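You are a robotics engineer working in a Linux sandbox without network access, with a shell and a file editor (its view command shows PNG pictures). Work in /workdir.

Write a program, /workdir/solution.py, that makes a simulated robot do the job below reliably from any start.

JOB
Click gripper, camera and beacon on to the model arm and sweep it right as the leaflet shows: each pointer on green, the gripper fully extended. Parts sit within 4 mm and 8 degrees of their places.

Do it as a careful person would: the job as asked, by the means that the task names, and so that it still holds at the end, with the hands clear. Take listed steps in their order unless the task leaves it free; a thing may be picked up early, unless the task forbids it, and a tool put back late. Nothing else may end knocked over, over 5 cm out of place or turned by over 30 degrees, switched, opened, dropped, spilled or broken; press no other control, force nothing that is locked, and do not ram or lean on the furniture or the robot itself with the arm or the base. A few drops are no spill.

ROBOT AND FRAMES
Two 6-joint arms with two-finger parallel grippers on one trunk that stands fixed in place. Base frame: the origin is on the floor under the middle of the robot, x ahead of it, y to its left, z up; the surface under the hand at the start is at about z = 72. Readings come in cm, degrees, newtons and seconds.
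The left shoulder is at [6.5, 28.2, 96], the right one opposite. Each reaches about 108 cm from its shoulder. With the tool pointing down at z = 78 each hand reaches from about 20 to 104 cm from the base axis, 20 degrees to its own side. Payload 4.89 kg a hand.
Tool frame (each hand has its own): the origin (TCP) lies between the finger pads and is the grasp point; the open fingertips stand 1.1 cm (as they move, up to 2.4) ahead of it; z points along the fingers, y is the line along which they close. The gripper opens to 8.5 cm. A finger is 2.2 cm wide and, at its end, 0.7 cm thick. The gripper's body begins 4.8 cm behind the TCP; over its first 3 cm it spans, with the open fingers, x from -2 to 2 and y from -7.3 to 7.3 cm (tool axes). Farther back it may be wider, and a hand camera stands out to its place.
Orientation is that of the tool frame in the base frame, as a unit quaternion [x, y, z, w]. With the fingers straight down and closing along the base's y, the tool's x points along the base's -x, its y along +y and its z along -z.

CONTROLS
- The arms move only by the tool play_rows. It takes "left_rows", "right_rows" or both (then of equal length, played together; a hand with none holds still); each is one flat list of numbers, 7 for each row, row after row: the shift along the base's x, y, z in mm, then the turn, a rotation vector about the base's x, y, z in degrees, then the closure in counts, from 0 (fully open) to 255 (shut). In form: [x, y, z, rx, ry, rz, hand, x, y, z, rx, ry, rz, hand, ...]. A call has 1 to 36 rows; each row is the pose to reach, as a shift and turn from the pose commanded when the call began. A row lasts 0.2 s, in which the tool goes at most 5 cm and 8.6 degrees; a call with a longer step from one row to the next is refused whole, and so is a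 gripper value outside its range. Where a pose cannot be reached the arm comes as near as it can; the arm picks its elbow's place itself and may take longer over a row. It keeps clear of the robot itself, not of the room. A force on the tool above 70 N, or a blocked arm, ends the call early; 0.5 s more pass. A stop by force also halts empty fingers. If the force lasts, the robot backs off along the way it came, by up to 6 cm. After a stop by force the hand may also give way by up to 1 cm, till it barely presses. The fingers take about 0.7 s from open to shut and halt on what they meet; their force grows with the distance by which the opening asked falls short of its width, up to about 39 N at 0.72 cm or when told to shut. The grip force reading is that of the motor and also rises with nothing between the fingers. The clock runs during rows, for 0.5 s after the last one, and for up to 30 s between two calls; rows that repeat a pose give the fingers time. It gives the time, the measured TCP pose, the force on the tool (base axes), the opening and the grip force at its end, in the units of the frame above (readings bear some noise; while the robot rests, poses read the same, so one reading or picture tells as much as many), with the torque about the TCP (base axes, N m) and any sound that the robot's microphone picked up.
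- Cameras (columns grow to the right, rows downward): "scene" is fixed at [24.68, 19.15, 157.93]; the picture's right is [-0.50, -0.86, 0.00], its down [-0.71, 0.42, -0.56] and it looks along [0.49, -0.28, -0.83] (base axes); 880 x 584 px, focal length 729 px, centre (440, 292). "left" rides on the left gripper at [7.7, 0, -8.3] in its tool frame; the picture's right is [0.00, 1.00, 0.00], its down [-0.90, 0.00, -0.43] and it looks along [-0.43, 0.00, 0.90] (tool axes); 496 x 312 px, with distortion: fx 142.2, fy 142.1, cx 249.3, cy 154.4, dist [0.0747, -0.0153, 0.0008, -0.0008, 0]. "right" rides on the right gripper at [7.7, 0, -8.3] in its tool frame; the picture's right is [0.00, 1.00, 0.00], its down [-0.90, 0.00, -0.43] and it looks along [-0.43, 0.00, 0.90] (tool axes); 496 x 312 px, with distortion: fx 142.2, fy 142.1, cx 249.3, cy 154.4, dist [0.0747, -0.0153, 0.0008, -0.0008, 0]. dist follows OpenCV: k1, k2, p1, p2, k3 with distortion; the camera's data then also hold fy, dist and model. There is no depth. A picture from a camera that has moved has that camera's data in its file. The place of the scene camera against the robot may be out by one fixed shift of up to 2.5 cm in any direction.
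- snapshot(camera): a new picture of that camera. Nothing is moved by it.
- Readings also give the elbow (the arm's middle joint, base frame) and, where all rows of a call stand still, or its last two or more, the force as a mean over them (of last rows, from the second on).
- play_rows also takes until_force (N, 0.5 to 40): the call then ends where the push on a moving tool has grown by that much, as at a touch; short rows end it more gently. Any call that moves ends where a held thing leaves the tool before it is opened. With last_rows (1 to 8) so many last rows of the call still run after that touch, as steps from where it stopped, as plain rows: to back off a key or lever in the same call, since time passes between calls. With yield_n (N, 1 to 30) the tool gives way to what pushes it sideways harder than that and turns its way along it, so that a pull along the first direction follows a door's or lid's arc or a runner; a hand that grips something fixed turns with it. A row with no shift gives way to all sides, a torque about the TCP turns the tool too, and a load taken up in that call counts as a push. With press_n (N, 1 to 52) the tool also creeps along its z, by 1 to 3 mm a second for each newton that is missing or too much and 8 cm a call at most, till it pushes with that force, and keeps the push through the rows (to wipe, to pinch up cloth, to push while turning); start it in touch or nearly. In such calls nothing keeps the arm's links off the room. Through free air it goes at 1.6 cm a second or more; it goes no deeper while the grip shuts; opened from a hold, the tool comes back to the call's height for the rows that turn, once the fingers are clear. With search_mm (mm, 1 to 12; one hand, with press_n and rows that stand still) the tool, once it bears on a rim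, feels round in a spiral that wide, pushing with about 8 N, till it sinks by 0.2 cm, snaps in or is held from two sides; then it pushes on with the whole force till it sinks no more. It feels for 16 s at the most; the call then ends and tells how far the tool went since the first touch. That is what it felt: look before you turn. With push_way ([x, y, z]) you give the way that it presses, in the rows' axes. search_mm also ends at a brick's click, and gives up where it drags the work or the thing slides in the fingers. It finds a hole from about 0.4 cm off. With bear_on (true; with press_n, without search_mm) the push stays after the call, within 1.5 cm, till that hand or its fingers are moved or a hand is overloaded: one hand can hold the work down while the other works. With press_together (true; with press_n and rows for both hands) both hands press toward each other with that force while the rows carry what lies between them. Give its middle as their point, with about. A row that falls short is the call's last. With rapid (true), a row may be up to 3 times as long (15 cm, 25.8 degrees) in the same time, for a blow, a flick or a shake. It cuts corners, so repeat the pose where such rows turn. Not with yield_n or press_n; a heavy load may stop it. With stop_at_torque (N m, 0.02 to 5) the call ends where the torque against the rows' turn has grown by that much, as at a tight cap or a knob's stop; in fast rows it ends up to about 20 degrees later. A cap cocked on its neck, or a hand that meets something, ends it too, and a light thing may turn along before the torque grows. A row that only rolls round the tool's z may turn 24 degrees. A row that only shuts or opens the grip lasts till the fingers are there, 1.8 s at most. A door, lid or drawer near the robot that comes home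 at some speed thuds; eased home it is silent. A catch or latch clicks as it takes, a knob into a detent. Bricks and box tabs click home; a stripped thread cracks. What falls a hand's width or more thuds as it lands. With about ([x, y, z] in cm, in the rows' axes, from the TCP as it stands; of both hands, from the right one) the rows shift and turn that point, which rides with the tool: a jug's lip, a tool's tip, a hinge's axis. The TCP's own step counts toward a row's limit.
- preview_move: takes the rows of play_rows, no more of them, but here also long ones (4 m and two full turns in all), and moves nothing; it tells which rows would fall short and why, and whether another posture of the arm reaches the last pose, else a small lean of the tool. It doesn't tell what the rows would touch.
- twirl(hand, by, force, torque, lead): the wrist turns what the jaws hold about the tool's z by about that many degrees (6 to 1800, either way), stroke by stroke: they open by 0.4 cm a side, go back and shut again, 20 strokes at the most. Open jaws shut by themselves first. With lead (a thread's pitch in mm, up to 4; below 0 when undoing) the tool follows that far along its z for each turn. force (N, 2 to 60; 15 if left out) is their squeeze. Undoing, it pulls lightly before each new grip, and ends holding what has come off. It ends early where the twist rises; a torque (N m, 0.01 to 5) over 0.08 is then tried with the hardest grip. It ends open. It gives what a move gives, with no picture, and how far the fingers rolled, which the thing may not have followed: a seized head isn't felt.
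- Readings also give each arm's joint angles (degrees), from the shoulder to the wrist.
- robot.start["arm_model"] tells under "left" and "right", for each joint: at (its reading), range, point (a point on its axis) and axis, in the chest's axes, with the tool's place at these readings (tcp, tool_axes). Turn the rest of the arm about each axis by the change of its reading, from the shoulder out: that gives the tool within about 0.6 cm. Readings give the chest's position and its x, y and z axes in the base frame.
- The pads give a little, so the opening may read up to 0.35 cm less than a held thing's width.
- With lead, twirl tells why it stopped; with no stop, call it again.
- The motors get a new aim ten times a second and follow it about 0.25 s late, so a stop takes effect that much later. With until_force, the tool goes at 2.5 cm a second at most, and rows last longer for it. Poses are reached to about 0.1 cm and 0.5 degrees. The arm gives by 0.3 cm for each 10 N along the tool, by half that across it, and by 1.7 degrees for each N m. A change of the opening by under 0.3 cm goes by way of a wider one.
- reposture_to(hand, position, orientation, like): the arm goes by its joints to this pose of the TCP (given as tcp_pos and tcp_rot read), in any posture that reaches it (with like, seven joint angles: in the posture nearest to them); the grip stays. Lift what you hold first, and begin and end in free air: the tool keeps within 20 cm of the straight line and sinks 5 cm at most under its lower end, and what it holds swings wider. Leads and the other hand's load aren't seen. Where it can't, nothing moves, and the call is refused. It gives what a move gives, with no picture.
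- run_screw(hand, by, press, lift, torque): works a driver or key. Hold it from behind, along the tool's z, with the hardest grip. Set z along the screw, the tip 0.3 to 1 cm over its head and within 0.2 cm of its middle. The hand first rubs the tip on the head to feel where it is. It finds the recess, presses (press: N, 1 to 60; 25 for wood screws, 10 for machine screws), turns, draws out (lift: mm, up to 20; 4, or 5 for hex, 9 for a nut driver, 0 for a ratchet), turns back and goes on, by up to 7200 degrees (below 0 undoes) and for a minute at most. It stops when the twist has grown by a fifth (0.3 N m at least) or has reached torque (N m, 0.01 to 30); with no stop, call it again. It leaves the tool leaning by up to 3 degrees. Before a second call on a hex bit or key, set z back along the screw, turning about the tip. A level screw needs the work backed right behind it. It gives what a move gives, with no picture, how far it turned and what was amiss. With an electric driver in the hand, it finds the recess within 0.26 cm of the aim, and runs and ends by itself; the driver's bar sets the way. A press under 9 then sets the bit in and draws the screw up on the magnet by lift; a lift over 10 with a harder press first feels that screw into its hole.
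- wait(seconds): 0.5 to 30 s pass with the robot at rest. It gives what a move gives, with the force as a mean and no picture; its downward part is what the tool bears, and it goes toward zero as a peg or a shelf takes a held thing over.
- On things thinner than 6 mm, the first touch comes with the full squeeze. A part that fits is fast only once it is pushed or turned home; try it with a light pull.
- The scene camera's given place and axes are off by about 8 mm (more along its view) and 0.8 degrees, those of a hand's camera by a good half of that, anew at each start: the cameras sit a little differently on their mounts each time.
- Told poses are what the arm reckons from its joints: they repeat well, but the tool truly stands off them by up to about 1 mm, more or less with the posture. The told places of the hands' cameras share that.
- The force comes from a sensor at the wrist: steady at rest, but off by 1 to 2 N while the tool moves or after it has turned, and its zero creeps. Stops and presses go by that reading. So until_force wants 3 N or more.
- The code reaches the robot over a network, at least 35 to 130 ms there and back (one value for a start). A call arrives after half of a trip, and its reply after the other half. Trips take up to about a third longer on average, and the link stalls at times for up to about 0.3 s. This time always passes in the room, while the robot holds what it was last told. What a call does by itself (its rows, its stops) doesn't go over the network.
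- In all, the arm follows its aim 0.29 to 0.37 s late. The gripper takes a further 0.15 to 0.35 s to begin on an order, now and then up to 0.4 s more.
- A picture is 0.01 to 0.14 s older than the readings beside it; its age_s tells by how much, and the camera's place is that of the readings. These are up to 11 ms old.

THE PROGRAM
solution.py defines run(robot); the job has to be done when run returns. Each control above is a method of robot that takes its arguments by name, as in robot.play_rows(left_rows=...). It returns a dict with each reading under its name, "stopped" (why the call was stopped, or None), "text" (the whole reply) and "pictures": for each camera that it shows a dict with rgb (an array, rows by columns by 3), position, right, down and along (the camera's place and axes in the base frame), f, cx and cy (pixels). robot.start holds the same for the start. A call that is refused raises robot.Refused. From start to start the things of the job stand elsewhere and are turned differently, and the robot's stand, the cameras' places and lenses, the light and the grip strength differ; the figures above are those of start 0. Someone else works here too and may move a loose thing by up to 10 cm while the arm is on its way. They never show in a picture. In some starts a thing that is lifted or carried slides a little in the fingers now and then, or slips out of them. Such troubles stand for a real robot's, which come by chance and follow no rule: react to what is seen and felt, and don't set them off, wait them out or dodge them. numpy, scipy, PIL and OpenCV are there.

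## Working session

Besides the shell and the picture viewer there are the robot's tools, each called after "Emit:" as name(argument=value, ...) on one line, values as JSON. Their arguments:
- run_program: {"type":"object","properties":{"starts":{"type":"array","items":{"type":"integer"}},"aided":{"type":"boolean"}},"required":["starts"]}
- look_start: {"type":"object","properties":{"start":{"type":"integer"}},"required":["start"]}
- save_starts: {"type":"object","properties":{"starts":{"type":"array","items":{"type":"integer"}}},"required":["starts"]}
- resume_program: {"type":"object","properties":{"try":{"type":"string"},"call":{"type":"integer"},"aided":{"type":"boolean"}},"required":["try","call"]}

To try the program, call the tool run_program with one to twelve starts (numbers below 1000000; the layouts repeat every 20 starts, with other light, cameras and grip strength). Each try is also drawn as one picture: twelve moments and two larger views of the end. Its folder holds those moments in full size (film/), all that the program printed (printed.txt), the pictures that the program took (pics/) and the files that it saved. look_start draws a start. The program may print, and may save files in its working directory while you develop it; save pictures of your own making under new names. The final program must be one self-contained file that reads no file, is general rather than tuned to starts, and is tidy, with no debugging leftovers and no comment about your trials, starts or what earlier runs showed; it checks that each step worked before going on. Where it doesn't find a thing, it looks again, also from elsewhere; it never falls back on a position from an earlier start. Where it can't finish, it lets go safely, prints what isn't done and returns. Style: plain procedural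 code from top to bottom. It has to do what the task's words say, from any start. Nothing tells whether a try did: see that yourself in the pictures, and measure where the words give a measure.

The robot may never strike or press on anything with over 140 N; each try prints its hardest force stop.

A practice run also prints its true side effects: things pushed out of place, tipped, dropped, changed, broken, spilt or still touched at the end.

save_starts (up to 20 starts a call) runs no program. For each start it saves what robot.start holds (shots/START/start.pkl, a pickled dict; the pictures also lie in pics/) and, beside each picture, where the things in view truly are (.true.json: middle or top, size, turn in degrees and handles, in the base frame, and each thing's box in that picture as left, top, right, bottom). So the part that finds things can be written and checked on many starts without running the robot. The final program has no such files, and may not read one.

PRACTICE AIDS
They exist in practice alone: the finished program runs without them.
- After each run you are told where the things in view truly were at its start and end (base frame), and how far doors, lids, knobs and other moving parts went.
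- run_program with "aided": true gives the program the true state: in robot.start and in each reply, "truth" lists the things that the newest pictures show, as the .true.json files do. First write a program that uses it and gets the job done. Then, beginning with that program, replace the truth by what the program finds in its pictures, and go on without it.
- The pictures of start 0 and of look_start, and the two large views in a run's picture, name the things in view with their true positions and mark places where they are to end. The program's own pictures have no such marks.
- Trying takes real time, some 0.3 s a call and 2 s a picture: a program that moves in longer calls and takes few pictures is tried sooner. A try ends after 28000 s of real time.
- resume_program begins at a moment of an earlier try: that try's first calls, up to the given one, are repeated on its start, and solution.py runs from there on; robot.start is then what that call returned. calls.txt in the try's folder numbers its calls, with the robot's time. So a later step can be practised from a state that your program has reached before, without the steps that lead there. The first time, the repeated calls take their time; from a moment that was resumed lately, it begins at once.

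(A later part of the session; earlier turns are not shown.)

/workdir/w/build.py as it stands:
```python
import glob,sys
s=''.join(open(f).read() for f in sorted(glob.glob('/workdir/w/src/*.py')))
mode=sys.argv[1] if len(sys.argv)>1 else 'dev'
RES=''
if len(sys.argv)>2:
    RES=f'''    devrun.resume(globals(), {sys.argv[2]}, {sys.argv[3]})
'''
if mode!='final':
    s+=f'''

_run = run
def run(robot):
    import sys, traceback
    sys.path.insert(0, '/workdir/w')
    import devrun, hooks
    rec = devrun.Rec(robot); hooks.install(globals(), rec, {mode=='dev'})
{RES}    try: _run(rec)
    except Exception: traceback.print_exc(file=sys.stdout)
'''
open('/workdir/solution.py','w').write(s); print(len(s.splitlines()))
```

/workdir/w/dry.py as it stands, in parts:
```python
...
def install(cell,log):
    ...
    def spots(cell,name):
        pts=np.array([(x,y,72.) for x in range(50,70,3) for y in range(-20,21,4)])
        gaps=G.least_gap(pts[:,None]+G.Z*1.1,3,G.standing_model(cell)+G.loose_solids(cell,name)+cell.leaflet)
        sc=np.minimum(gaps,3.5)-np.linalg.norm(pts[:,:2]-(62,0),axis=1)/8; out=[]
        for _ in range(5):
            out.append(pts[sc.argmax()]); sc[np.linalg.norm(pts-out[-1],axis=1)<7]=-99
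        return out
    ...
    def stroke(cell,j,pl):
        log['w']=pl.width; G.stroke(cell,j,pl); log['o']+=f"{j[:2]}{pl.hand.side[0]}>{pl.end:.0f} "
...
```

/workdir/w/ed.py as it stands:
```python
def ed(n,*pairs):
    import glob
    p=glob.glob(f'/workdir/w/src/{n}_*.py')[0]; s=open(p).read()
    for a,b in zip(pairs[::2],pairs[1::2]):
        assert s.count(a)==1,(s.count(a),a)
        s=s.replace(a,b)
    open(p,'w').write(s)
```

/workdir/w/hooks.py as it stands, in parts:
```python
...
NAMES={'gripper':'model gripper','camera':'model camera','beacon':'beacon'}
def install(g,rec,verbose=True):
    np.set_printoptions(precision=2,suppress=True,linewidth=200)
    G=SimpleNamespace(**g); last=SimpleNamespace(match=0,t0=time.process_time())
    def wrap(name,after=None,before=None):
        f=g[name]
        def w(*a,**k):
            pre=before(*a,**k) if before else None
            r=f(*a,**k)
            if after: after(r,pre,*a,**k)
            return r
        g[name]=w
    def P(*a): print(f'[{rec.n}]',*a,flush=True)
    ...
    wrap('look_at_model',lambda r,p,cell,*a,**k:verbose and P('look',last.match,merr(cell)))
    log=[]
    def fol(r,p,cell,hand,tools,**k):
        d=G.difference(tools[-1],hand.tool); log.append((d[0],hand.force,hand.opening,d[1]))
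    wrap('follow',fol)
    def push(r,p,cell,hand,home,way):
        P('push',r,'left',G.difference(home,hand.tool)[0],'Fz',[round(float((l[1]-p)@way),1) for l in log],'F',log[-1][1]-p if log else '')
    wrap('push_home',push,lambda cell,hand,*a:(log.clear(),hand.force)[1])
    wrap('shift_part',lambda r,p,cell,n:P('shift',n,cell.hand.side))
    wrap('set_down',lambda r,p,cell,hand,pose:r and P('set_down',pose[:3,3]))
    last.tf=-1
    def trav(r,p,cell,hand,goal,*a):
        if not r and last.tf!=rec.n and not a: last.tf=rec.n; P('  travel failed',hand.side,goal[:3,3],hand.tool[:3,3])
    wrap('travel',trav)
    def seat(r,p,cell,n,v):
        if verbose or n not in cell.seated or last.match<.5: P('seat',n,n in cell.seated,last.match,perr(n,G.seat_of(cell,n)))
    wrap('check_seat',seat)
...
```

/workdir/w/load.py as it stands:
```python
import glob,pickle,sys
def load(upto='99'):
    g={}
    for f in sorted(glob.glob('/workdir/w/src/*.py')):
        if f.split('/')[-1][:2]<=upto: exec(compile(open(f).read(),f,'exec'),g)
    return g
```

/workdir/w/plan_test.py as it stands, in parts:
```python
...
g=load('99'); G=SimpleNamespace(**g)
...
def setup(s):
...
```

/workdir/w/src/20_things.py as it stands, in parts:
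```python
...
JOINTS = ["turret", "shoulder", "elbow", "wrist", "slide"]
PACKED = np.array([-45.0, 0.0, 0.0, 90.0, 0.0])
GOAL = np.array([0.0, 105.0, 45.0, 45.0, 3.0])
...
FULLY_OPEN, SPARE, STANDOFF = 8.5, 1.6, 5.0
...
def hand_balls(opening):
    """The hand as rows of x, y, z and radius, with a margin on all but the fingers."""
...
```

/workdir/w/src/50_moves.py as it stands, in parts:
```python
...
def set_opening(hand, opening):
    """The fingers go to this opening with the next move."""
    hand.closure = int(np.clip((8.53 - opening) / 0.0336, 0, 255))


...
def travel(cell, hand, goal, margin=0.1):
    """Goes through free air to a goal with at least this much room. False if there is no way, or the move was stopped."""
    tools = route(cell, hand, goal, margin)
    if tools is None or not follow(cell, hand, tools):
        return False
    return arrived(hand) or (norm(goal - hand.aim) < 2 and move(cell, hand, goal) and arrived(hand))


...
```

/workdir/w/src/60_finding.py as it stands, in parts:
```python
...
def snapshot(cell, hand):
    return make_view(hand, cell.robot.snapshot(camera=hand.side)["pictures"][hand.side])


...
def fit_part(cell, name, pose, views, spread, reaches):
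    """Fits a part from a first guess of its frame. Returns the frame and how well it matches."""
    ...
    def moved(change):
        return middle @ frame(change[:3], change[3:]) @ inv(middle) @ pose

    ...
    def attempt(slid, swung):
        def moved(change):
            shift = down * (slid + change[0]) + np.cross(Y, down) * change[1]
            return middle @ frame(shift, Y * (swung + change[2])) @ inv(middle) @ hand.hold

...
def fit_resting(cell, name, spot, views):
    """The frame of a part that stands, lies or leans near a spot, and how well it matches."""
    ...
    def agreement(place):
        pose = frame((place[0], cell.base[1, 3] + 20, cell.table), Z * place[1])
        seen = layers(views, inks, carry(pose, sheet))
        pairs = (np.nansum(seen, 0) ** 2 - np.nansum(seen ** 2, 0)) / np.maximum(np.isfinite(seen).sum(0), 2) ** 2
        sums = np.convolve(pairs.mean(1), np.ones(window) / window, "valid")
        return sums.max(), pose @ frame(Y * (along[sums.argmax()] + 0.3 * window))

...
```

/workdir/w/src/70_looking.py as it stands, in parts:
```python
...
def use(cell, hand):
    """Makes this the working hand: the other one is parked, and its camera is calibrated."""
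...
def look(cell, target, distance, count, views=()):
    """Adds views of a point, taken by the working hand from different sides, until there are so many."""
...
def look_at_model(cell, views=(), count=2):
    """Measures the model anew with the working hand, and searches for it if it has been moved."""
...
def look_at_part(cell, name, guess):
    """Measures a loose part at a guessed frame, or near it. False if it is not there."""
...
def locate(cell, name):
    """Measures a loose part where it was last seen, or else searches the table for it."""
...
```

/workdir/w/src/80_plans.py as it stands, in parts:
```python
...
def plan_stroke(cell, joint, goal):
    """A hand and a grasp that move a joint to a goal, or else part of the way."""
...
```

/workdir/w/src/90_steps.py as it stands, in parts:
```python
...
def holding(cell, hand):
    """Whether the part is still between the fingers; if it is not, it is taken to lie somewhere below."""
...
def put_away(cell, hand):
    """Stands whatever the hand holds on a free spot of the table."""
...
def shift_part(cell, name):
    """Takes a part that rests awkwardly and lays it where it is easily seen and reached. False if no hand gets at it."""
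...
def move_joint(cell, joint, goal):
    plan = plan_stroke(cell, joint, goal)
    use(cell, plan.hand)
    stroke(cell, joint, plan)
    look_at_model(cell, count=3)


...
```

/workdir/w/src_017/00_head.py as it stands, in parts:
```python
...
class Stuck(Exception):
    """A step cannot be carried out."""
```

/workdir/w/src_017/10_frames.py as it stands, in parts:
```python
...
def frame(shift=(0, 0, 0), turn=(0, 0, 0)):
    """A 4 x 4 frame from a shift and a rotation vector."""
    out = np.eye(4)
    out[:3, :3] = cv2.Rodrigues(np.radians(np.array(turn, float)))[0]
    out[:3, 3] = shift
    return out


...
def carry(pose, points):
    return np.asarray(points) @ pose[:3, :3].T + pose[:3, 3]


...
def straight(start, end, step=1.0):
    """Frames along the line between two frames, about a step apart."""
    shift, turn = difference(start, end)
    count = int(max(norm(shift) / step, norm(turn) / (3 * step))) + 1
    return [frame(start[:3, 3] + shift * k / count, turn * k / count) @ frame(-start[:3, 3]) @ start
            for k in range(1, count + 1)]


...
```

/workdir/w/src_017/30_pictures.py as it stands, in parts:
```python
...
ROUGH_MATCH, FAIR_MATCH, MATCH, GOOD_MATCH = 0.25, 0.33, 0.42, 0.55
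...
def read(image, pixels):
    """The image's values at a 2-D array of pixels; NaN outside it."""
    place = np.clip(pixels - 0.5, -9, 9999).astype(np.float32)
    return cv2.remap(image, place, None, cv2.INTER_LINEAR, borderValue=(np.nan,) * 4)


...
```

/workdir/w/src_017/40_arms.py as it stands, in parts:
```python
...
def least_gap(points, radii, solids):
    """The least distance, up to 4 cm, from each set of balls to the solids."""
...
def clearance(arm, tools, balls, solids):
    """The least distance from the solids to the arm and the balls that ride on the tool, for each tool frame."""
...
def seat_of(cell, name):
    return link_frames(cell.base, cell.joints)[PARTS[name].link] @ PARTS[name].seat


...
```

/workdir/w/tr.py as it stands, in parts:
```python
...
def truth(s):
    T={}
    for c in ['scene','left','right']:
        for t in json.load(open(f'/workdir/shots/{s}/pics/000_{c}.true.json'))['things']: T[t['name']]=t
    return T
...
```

```bash
cd /workdir/w; export OMP_NUM_THREADS=1 OPENBLAS_NUM_THREADS=1; cat > dbg4.py <<'E'
from dry import *
for s,n,xy in [(110,'camera',(20,15)),(125,'camera',(14,13)),(152,'camera',(14,6)),(171,'camera',(13,15)),(193,'camera',(14,12)),(207,'gripper',(15,9))]:
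    cell=setup(s%20); p=np.r_[cell.base[:2,3]+xy,73]
    print(s,cell.base[:2,3],p,'leaf',cell.leaflet[0].points[[0,1]].round().tolist(),'gap',G.least_gap(p[None],0,cell.leaflet),{k:(v[:2,3]-p[:2]).round().tolist() for k,v in cell.loose.items()})
E
python dbg4.py; grep -c "arm leaflet" truth.txt; grep "arm leaflet" truth.txt | cut -c1-120
```

```text
110 [77.5 -3.7] [97.5 11.3 73. ] leaf [[101.0, -2.0, 72.0], [93.0, 45.0, 72.0]] gap 1.815562000000007 {'gripper': [-22.0, -4.0], 'camera': [-17.0, 4.0], 'beacon': [-28.0, 20.0]}
125 [77.5 -3.7] [91.5  9.3 73. ] leaf [[93.0, -4.0, 72.0], [93.0, 44.0, 72.0]] gap 1.834993499999996 {'gripper': [-30.0, -13.0], 'camera': [-16.0, -1.0], 'beacon': [-25.0, 17.0]}
152 [72.5  1.3] [86.5  7.3 73. ] leaf [[88.0, 1.0, 72.0], [88.0, 49.0, 72.0]] gap 1.834993500000003 {'gripper': [-30.0, 12.0], 'camera': [-25.0, 17.0], 'beacon': [-26.0, 24.0]}
171 [ 72.5 -18.7] [85.5 -3.7 73. ] leaf [[88.0, -19.0, 72.0], [88.0, 29.0, 72.0]] gap 2.7261324999999985 {'gripper': [-30.0, -12.0], 'camera': [-18.0, 2.0], 'beacon': [-9.0, 23.0]}
193 [77.5  1.3] [91.5 13.3 73. ] leaf [[93.0, 1.0, 72.0], [93.0, 49.0, 72.0]] gap 1.834993499999996 {'gripper': [-31.0, -11.0], 'camera': [-13.0, 7.0], 'beacon': [-8.0, 16.0]}
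207 [ 67.5 -18.7] [82.5 -9.7 73. ] leaf [[83.0, -19.0, 72.0], [83.0, 29.0, 72.0]] gap 0.9438534999999959 {'gripper': [-11.0, 1.0], 'camera': [-15.0, 18.0], 'beacon': [-4.0, 22.0]}
7
     arm leaflet {'centre': [96.9, 9.8, 85.3], 'size': [42.0, 19.3, 26.5], 'yaw': -75.0, 'tilt': 0, 'foot_top_z': [72.0,
     arm leaflet {'centre': [96.6, 10.7, 85.3], 'size': [42.0, 19.3, 26.5], 'yaw': -73.0, 'tilt': 0, 'foot_top_z': [72.0
     arm leaflet {'centre': [97.5, 15.6, 85.3], 'size': [42.0, 19.3, 26.5], 'yaw': -102.0, 'tilt': 0, 'foot_top_z': [72.
     arm leaflet {'centre': [103.2, 11.6, 85.3], 'size': [42.0, 19.3, 26.5], 'yaw': -84.0, 'tilt': 0, 'foot_top_z': [72.
     arm leaflet {'centre': [107.6, 23.0, 85.3], 'size': [42.0, 19.3, 26.5], 'yaw': -80.0, 'tilt': 0, 'foot_top_z': [72.
     arm leaflet {'centre': [91.4, 13.0, 85.3], 'size': [42.0, 19.3, 26.5], 'yaw': -75.0, 'tilt': 0, 'foot_top_z': [72.0
     arm leaflet {'centre': [95.4, 17.4, 85.3], 'size': [42.0, 19.3, 26.5], 'yaw': -91.0, 'tilt': 0, 'foot_top_z': [72.0
```

```bash
cd /workdir/w; export OMP_NUM_THREADS=1 OPENBLAS_NUM_THREADS=1; python - <<'E'
from ed import ed
ed(90,'''def move_joint(cell, joint, goal):
    plan = plan_stroke(cell, joint, goal)
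    use(cell, plan.hand)
    stroke(cell, joint, plan)
    look_at_model(cell, count=3)


def set_joint(cell, joint):
''','''def set_joint(cell, joint, goal=GOAL):
''','''        if joint_is_set(cell, joint):
            return
''','''        if joint_is_set(cell, joint, goal):
            return
''','''        move_joint(cell, joint, GOAL[JOINTS.index(joint)])
    if not joint_is_set(cell, joint):''','''        plan = plan_stroke(cell, joint, goal[JOINTS.index(joint)])
        use(cell, plan.hand)
        stroke(cell, joint, plan)
        look_at_model(cell, count=3)
    if not joint_is_set(cell, joint, goal):''',
'''def joint_is_set(cell, joint):
    return (abs(cell.joints - GOAL)''','''def joint_is_set(cell, joint, goal=GOAL):
    return (abs(cell.joints - goal)''',
'''            if not shift_part(cell, name):
                move_joint(cell, "turret", PACKED[0] * (0.3 if cell.joints[0] < PACKED[0] * 0.65 else 1))
''','''            if not shift_part(cell, name):
                fetch_from_under(cell, name)
''','''def push_home(''','''def fetch_from_under(cell, name):
    """Lifts the model's arm, short of its mark, to get at a part under it, and lowers it again."""
    before = cell.joints
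    set_joint(cell, "shoulder", GOAL - 22)
    locate(cell, name)
    if not shift_part(cell, name):
        raise Stuck(f"no hand can get at the {name}")
    put_away(cell, cell.hand)
    set_joint(cell, "shoulder", before)


def push_home(''')
E
(timeout 560 python dry.py one 109 110 125 152 154 171 > p1.txt 2>&1 &) ; timeout 550 python dry.py one 181 184 193 207 209 $(seq 210 219) > p2.txt 2>&1; sleep 5; cat p1.txt p2.txt | sed 's/ [0-9] rows.*cpu/ cpu/; s/route.*//' | cut -c1-170
```

```text
109 c@[15. 12.]/90 noshift shl>83 SHIFT shl>0 cl35 cl12  cpu 14 
110 c@[20. 15.]/180 noshift shl>83 SHIFT shl>0 cl120 cr35 cl12  cpu 12 
125 c@[14. 13.]/180 noshift shl>83 SHIFT shl>0 cl120 cr25 cl12  cpu 15 
152 c@[14.  6.]/90 noshift shl>83 SHIFT shl>0 cl35 cl4  cpu 13 
154 g@[13.  5.]/90 noshift shl>83 noshift STUCK no hand can get at the gripper cpu 6 
171 c@[13. 15.]/90 noshift shl>83 SHIFT shl>0 cl35 cr4  cpu 15 
181 c@[11.  6.]/90 noshift shl>83 SHIFT shl>0 cl47 cl4  cpu 15 
184 g@[13. 12.]/0 noshift shl>83 SHIFT shl>0 gl8  cpu 6 
193 c@[14. 12.]/0 noshift shl>83 SHIFT shl>0 cl8  cpu 13 
207 g@[15.  9.]/90 noshift shr>83 SHIFT shr>0 gr35 gr0  cpu 8 
209 c@[15. 10.]/0 noshift shl>83 SHIFT shl>0 cl12  cpu 25 
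210 g@[15. 19.]/90 SHIFT gl35 gl8  cpu 2 
211 g@[-22.   5.]/90 gr60 gr4  cpu 2 
212 g@[-13.  19.]/90 SHIFT gl35 gl0  cpu 2 
213 g@[13. 15.]/90 SHIFT gl35 gl4  cpu 4 
214 g@[11. 18.]/180 gl135 gr25  cpu 2 
215 b@[ 6. 29.]/90 bl47  cpu 1 
216 b@[-5. 11.]/90 SHIFT bl35  cpu 3 
217 c@[ 9. 15.]/180 cl120 cl60 cl12  cpu 9 
218 c@[10. 14.]/90 SHIFT cl35 cl0  cpu 8 
219 g@[ 9. 12.]/90 noshift shr>83 noshift STUCK no hand can get at the gripper cpu 5 
```

```bash
cd /workdir/w; export OMP_NUM_THREADS=1 OPENBLAS_NUM_THREADS=1; python - <<'E'
from ed import ed
ed(20,'''PACKED = np.array([-45.0, 0.0, 0.0, 90.0, 0.0])
''','''# ASIDE is where turret and shoulder go to uncover the table under the packed arm.
PACKED = np.array([-45.0, 0.0, 0.0, 90.0, 0.0])
ASIDE = np.array([-14.0, 83.0, 0.0, 90.0, 0.0])
''')
ed(90,'''    """Lifts the model's arm, short of its mark, to get at a part under it, and lowers it again."""
    before = cell.joints
    set_joint(cell, "shoulder", GOAL - 22)
    locate(cell, name)
    if not shift_part(cell, name):
        raise Stuck(f"no hand can get at the {name}")
    put_away(cell, cell.hand)
    set_joint(cell, "shoulder", before)
''','''    """Swings or lifts the model's arm to get at a part under it, and takes the arm back again."""
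    before = cell.joints
    for joint in ("turret", "shoulder"):
        set_joint(cell, joint, ASIDE)
        locate(cell, name)
        fetched = shift_part(cell, name)
        put_away(cell, cell.hand)
        set_joint(cell, joint, before)
        if fetched:
            return
    raise Stuck(f"no hand can get at the {name}")
''')
E
(timeout 560 python dry.py one 109 110 125 152 154 171 > p1.txt 2>&1 &) ; timeout 550 python dry.py one 181 184 193 207 209 219 > p2.txt 2>&1; sleep 15; cat p1.txt p2.txt | sed 's/ [0-9] rows.*cpu/ cpu/; s/route.*//' | cut -c1-170; grep -h -B3 -A3 "left the tool\|held thing" ../runs/016*/printed.txt ../runs/017*/printed.txt | cut -c1-200 | head -60
```

```text
109 c@[15. 12.]/90 noshift tul>-14 SHIFT tul>-45 cl35 cl12  cpu 17 
110 c@[20. 15.]/180 noshift tul>-14 noshift tul>-45 shl>83 SHIFT shl>0 cl120 cr35 cl12  cpu 14 
125 c@[14. 13.]/180 noshift tul>-14 noshift tul>-45 shl>83 SHIFT shl>0 cl120 cr25 cl12  cpu 22 
152 c@[14.  6.]/90 noshift tul>-14 noshift tul>-45 shl>83 SHIFT shl>0 cl35 cl4  cpu 19 
154 g@[13.  5.]/90 noshift tul>-14 SHIFT tul>-45 gl35 gl0  cpu 6 
171 c@[13. 15.]/90 noshift tul>-14 noshift tul>-45 shl>83 SHIFT shl>0 cl35 cr4  cpu 16 
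181 c@[11.  6.]/90 noshift tul>-14 SHIFT tul>-45 cl35 cl4  cpu 20 
184 g@[13. 12.]/0 noshift tul>-14 SHIFT tul>-45 gl8  cpu 7 
193 c@[14. 12.]/0 noshift tul>-14 noshift tul>-45 shl>83 [slow 1.1 m0.1] SHIFT shl>0 cl8  cpu 25 
207 g@[15.  9.]/90 noshift tur>-14 noshift tur>-45 shr>83 SHIFT shr>0 gr35 gr0  cpu 14 
209 c@[15. 10.]/0 noshift tul>-14 SHIFT tur>-45 cr8  cpu 22 
219 g@[ 9. 12.]/90 noshift tur>-14 noshift tur>-45 shr>83 noshift shr>0 STUCK no hand can get at the gripper cpu 9 
[147] set_down [56.   -2.   72.06]
[154] locate camera d[ 0.12 -0.09  0.06] dyaw-1 tilt0/0
[161] pick camera True right w 2.17 2.21 tilt12
   [162] stopped in row 16 (right hand): the held thing left the tool; the comm thud
[162]   travel failed right [87.31  1.14 91.72] [83.07  2.52 95.12]
[177]   not at [83.06  2.51 72.06]
[190] survey [101.42  11.39  85.78]
--
[91] locate camera d[-0.03 -0.08 -0.02] dyaw-1 tilt0/0
[98] pick camera True left w 2.17 2.21 tilt16
[102]   hold True [ 0.29  0.   -0.04] 13.3 d[-0.13 -0.12  0.06] dyaw-0 tilt13/0
   [104] stopped in row 11 (left hand): the held thing left the tool; the comma thud
[104]   travel failed left [56.   -0.94 79.67] [68.99 -2.3  96.09]
[104] set_down [56. -0. 72.]
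[118] locate camera d[-0.04 -0.1   0.02] dyaw0 tilt90/90
--
[117] locate camera d[-0.06 -0.03 -0.08] dyaw-0 tilt0/0
[133] mount right True 0.75 [ 0.01 -0.14  0.75] db[-0.08  0.11  0.06] yaw0.2 j[-44.9   0.   -0.   90.   -0. ] dj[-0.05 -0.02  0.04  0.52  0.05]
[140] pick camera True right w 2.17 2.2 tilt12
   [141] stopped in row 21 (right hand): the held thing left the tool; the comm None
[141]   travel failed right [87.09  1.19 91.99] [81.42  3.37 95.01]
[155] locate camera d[-0.16  0.09  0.09] dyaw-15 tilt91/90
Stopped: no hand can take the camera to its seat
```

```bash
cd /workdir/w; export OMP_NUM_THREADS=1 OPENBLAS_NUM_THREADS=1; python - <<'E'
from ed import ed
ed(70,'''    if not hand.held:
        set_opening(hand, FULLY_OPEN)
''','''    if not hand.held:
        if clearance(hand.arm, hand.aim, hand_balls(FULLY_OPEN), solids) < 0.3:
            travel(cell, hand, hand.aim @ frame(-Z * STANDOFF))
        set_opening(hand, FULLY_OPEN)
''','''        pose, match = fit_part(cell, name, guess, views, (0.3, 0.3, 0.2, 1.5, 1.5, 5), (4, 3, 2, 1.5))
        if name not in cell.matches or match < GOOD_MATCH:
            pose, match = fit_resting(cell, name, spots[min(spots)], views) if min(spots, default=9) < 3 else (None, 0)
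''','''        pose, match = fit_part(cell, name, guess, views, (0.3, 0.3, 0.2, 1.5, 1.5, 5), (4, 3, 2, 1.5))
        match *= name in cell.matches and match > MATCH
        if match < GOOD_MATCH and min(spots, default=9) < 3:
            pose, match = best_of([(pose, match), fit_resting(cell, name, spots[min(spots)], views)])
''','''def locate(cell, name):
    """Measures a loose part where it was last seen, or else searches the table for it."""
    if name in cell.loose and look_at_part(cell, name, cell.loose[name]):
        return
''','''def look_at_seat(cell, name):
    """Measures a part that has fallen on to its seat. False if it is not there."""
    guess = seat_of(cell, name) @ frame(Z * 0.4)
    views = look(cell, carry(guess, Z * 1.5), 16, 3)
    pose, match = fit_part(cell, name, guess, views, (0.3, 0.3, 0.4, 4, 4, 6), (6, 4, 3, 2, 1.5))
    if match > MATCH:
        cell.loose[name], cell.matches[name] = pose, match
    return match > MATCH


def locate(cell, name):
    """Measures a loose part where it was last seen, or else searches its seat and the table for it."""
    if name in cell.loose and look_at_part(cell, name, cell.loose[name]) or look_at_seat(cell, name):
        return
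''')
ed(60,'''def changed_model(''','''def best_of(results):
    """Of pairs of a frame and its match, the one that matches best."""
    return max(results, key=lambda result: result[1])


def changed_model(''','''        return match - 0.06 * (slid > 0) - 0.2 * (swung != 0), moved(change)

    match, hold = max((attempt(*guess) for guess in product((0, 0.25, 0.5, 0.8), (0, -14, 14))), key=lambda result: result[0])
''','''        return moved(change), match - 0.06 * (slid > 0) - 0.2 * (swung != 0)

    hold, match = best_of(attempt(*guess) for guess in product((0, 0.25, 0.5, 0.8), (0, -14, 14)))
''','pose, match = max(results, key=lambda result: result[1])','pose, match = best_of(results)',
'''        return sums.max(), pose @ frame(Y * (along[sums.argmax()] + 0.3 * window))
''','''        return pose @ frame(Y * (along[sums.argmax()] + 0.3 * window)), sums.max()
''','agreement(place)[0])','agreement(place)[1])',
'''    score, pose = max((agreement(np.add(rough, step)) for step in product((-1, -0.5, 0, 0.5, 1), range(-3, 4))),
                      key=lambda result: result[0])
''','''    pose, score = best_of(agreement(np.add(rough, step)) for step in product((-1, -0.5, 0, 0.5, 1), range(-3, 4)))
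''')
ed(80,'''    return np.array([0.8 * (hand is not cell.hand) + 0.4 * (not hand.calibrated) for hand in cell.hands.values()])''',
'''    costs = [0.8 * (hand is not cell.hand) + 0.4 * (not hand.calibrated) for hand in cell.hands.values()]
    return costs + cell.random.uniform(0, 1.5 * cell.failures, 2)''')
ed(90,'''        if not holding(cell, hand):
            return False
        view = snapshot(cell, hand)
''','''        if not holding(cell, hand):
            break
        view = snapshot(cell, hand)
''','''                if name in cell.seated:
                    return
''','''                if name in cell.seated:
                    return
            else:
                missed += holding(cell, plan.hand)
''')
E
cat rest.py; sed -n '/^def load/,$p' load.py
```

```text
from rp import *
import sys
ims=[]
for a in sys.argv[1:]:
    run=tuple(map(int,a.split(',')))
    g=load('99'); G=SimpleNamespace(**g); f0=g['fit_resting']; rp=Replay(run[:2],run[3])
    keep=[]; watch(g,keep)
    def fr(cell,name,spot,views):
        keep.clear(); r=f0(cell,name,spot,views)
        if rp.n>=run[2]:
            k=max(keep,key=lambda k:k.match); print(rp.n,name,spot,r is not None,np.sort([k.match for k in keep])[-8:],rp.truth.get('model '+name))
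            for v,S in zip(views,k.solids):
                c=G.pixels_of(v,G.carry(G.from_base(v),spot+G.Z)); ims.append(overlay(G,v,S,k.n,k=5,box=64,centre=c))
        return r
    g['fit_resting']=fr
    try: g['run'](rp)
    except End as e: print(e)
while len(ims)%3: ims.append(ims[0]*0)
cv2.imwrite('o.png',np.vstack([np.hstack(ims[i:i+3]) for i in range(0,len(ims),3)])[...,::-1])
def load(upto='99'):
    g={}
    for f in sorted(glob.glob('/workdir/w/src/*.py')):
        if f.split('/')[-1][:2]<=upto: exec(compile(open(f).read(),f,'exec'),g)
    return g
```

```bash
cd /workdir/w; export OMP_NUM_THREADS=1 OPENBLAS_NUM_THREADS=1; python - <<'E'
s=open('load.py').read().replace("glob.glob('/workdir/w/src/*.py')","glob.glob('/workdir/w/'+os.environ.get('SRC','src')+'/*.py')").replace("import glob,","import os,glob,")
open('load.py','w').write(s)
s=open('hooks.py').read()
s=s.replace("P('push',r,'left',","P('push',r,hand.side,").replace("wrap('shift_part',lambda r,p,cell,n:P('shift',n,cell.hand.side))","wrap('shift_part',lambda r,p,cell,n:P('shift',n,r,cell.hand.side,cell.loose[n][:3,3]))\n    wrap('look_at_seat',lambda r,p,cell,n:P('  on seat?',n,r,last.match))")
s=s.replace("def install(g,rec,verbose=True):","def install(g,rec,verbose=True,drop=False):")
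s+='''    def rest(r,p,cell,n,spot,views):
        import pickle
        if 'dir' not in vars(rec):
            d=dict(vars(cell)); d['robot']=None; d['overview']=[]; d['reply']=None
            with open('rest.pkl','ab') as f: pickle.dump((rec.n,SimpleNamespace(**d),n,spot,views,rec.truth.get(NAMES[n]),r),f)
    wrap('fit_resting',rest)
    if drop:
        f0=g['follow']; done=set(); rng=np.random.default_rng(int(abs(rec.start['left_tcp_pos'][0])*100)+drop)
        mode={n:rng.choice(['way','way','end','seat']) for n in NAMES}
        def follow(cell,hand,tools,**k):
            tools=list(tools); n=hand.held
            if n and n not in done and (len(tools)>15 if mode[n]!='seat' else np.linalg.norm((tools[-1]@hand.hold)[:3,3]-G.seat_of(cell,n)[:3,3])<2):
                done.add(n); cut=len(tools) if mode[n]=='seat' else int(len(tools)*(rng.uniform(.15,.8) if mode[n]=='way' else rng.uniform(.8,1)))
                f0(cell,hand,tools[:cut]); G.set_opening(hand,hand.opening+1); f0(cell,hand,[hand.aim]*4)
                if mode[n]=='seat': f0(cell,hand,G.straight(hand.aim,G.frame(G.Z*3.5)@hand.aim))
                hand.closure=255; f0(cell,hand,[hand.aim]*4); P('TEST DROP',n,mode[n],hand.tool[:3,3],hand.opening)
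                return False
            return f0(cell,hand,tools,**k)
        g['follow']=follow
'''
open('hooks.py','w').write(s)
s=open('build.py').read().replace("{mode=='dev'})","{mode=='dev'}, {int(mode[4:] or 1) if mode.startswith('drop') else 0})")
open('build.py','w').write(s)
E
(python dry.py plain 20 21 22 23 24 25 26 27 28 29 > p1.txt 2>&1 &) ; python dry.py plain 30 31 32 33 34 35 36 37 38 39 > p2.txt 2>&1; sleep 20; cat p1.txt p2.txt | cut -c1-150; python build.py quiet; rm -rf src_018; cp -r src src_018
```

```text
20 gl8 cl12 bl4 tul>0 ell>45 wrl>45 shr>105 slr>3  0 rows 2176 calls 251 cpu 14 route 4
21 gl0 cl4 bl4 tul>0 ell>45 wrl>45 shl>58 shl>105 slr>3  0 rows 2674 calls 283 cpu 15 route 8
22 gl25 cl12 bl4 tul>0 ell>45 wrl>45 shr>105 slr>3  0 rows 2329 calls 252 cpu 16 route 5
23 gl8 cl12 bl4 tul>0 ell>45 wrl>45 shr>105 slr>3  0 rows 2330 calls 247 cpu 17 route 6
24 gl8 cl12 bl4 tul>0 ell>45 wrl>45 shr>105 slr>3  0 rows 2217 calls 251 cpu 17 route 6
25 gl8 cl12 bl4 tul>0 ell>45 wrl>45 shr>105 slr>3  0 rows 2242 calls 247 cpu 15 route 5
26 gl8 cl12 bl4 tul>0 ell>45 wrl>45 shr>105 slr>3  0 rows 2203 calls 246 cpu 12 route 4
27 gl25 cl4 bl4 tul>0 ell>45 wrl>45 shr>105 slr>3  0 rows 2425 calls 257 cpu 15 route 7
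28 gl4 cl4 bl4 tul>0 ell>45 wrl>45 shr>105 slr>3  0 rows 2216 calls 250 cpu 12 route 5
29 gl8 cl12 bl4 tul>0 ell>45 wrl>45 shr>105 slr>3  0 rows 2219 calls 250 cpu 15 route 5
30 gl8 cl12 bl4 tul>0 ell>45 wrl>45 shr>105 slr>3  0 rows 2171 calls 247 cpu 15 route 4
31 gr4 cr4 bl4 tul>0 ell>45 wrl>45 shr>105 slr>3  0 rows 2467 calls 257 cpu 13 route 6
32 gl0 cl4 bl4 tul>0 ell>45 wrl>45 shl>58 shl>105 slr>3  0 rows 2662 calls 279 cpu 15 route 8
33 gl4 cl8 bl4 tul>0 ell>45 wrl>45 shl>58 shl>105 slr>3  0 rows 2467 calls 268 cpu 16 route 6
34 gl0 cl0 bl4 tul>0 ell>45 wrl>45 shr>105 slr>3  0 rows 2203 calls 243 cpu 12 route 5
35 gr0 cr0 br4 tur>0 elr>45 wrr>45 shr>105 slr>3  0 rows 2326 calls 255 cpu 13 route 6
36 gl8 cl12 bl4 tul>0 ell>45 wrl>45 shr>105 slr>3  0 rows 2271 calls 249 cpu 14 route 5
37 gl25 cl12 bl60 tul>0 ell>45 wrl>45 shr>105 slr>3  0 rows 2201 calls 247 cpu 16 route 6
38 gl0 cl12 bl4 tul>0 ell>45 wrl>45 shr>105 slr>3  0 rows 2142 calls 244 cpu 13 route 5
39 gr8 cr12 bl4 tul>0 elr>45 wrr>45 shr>105 slr>3  0 rows 2372 calls 258 cpu 15 route 6
1541
```

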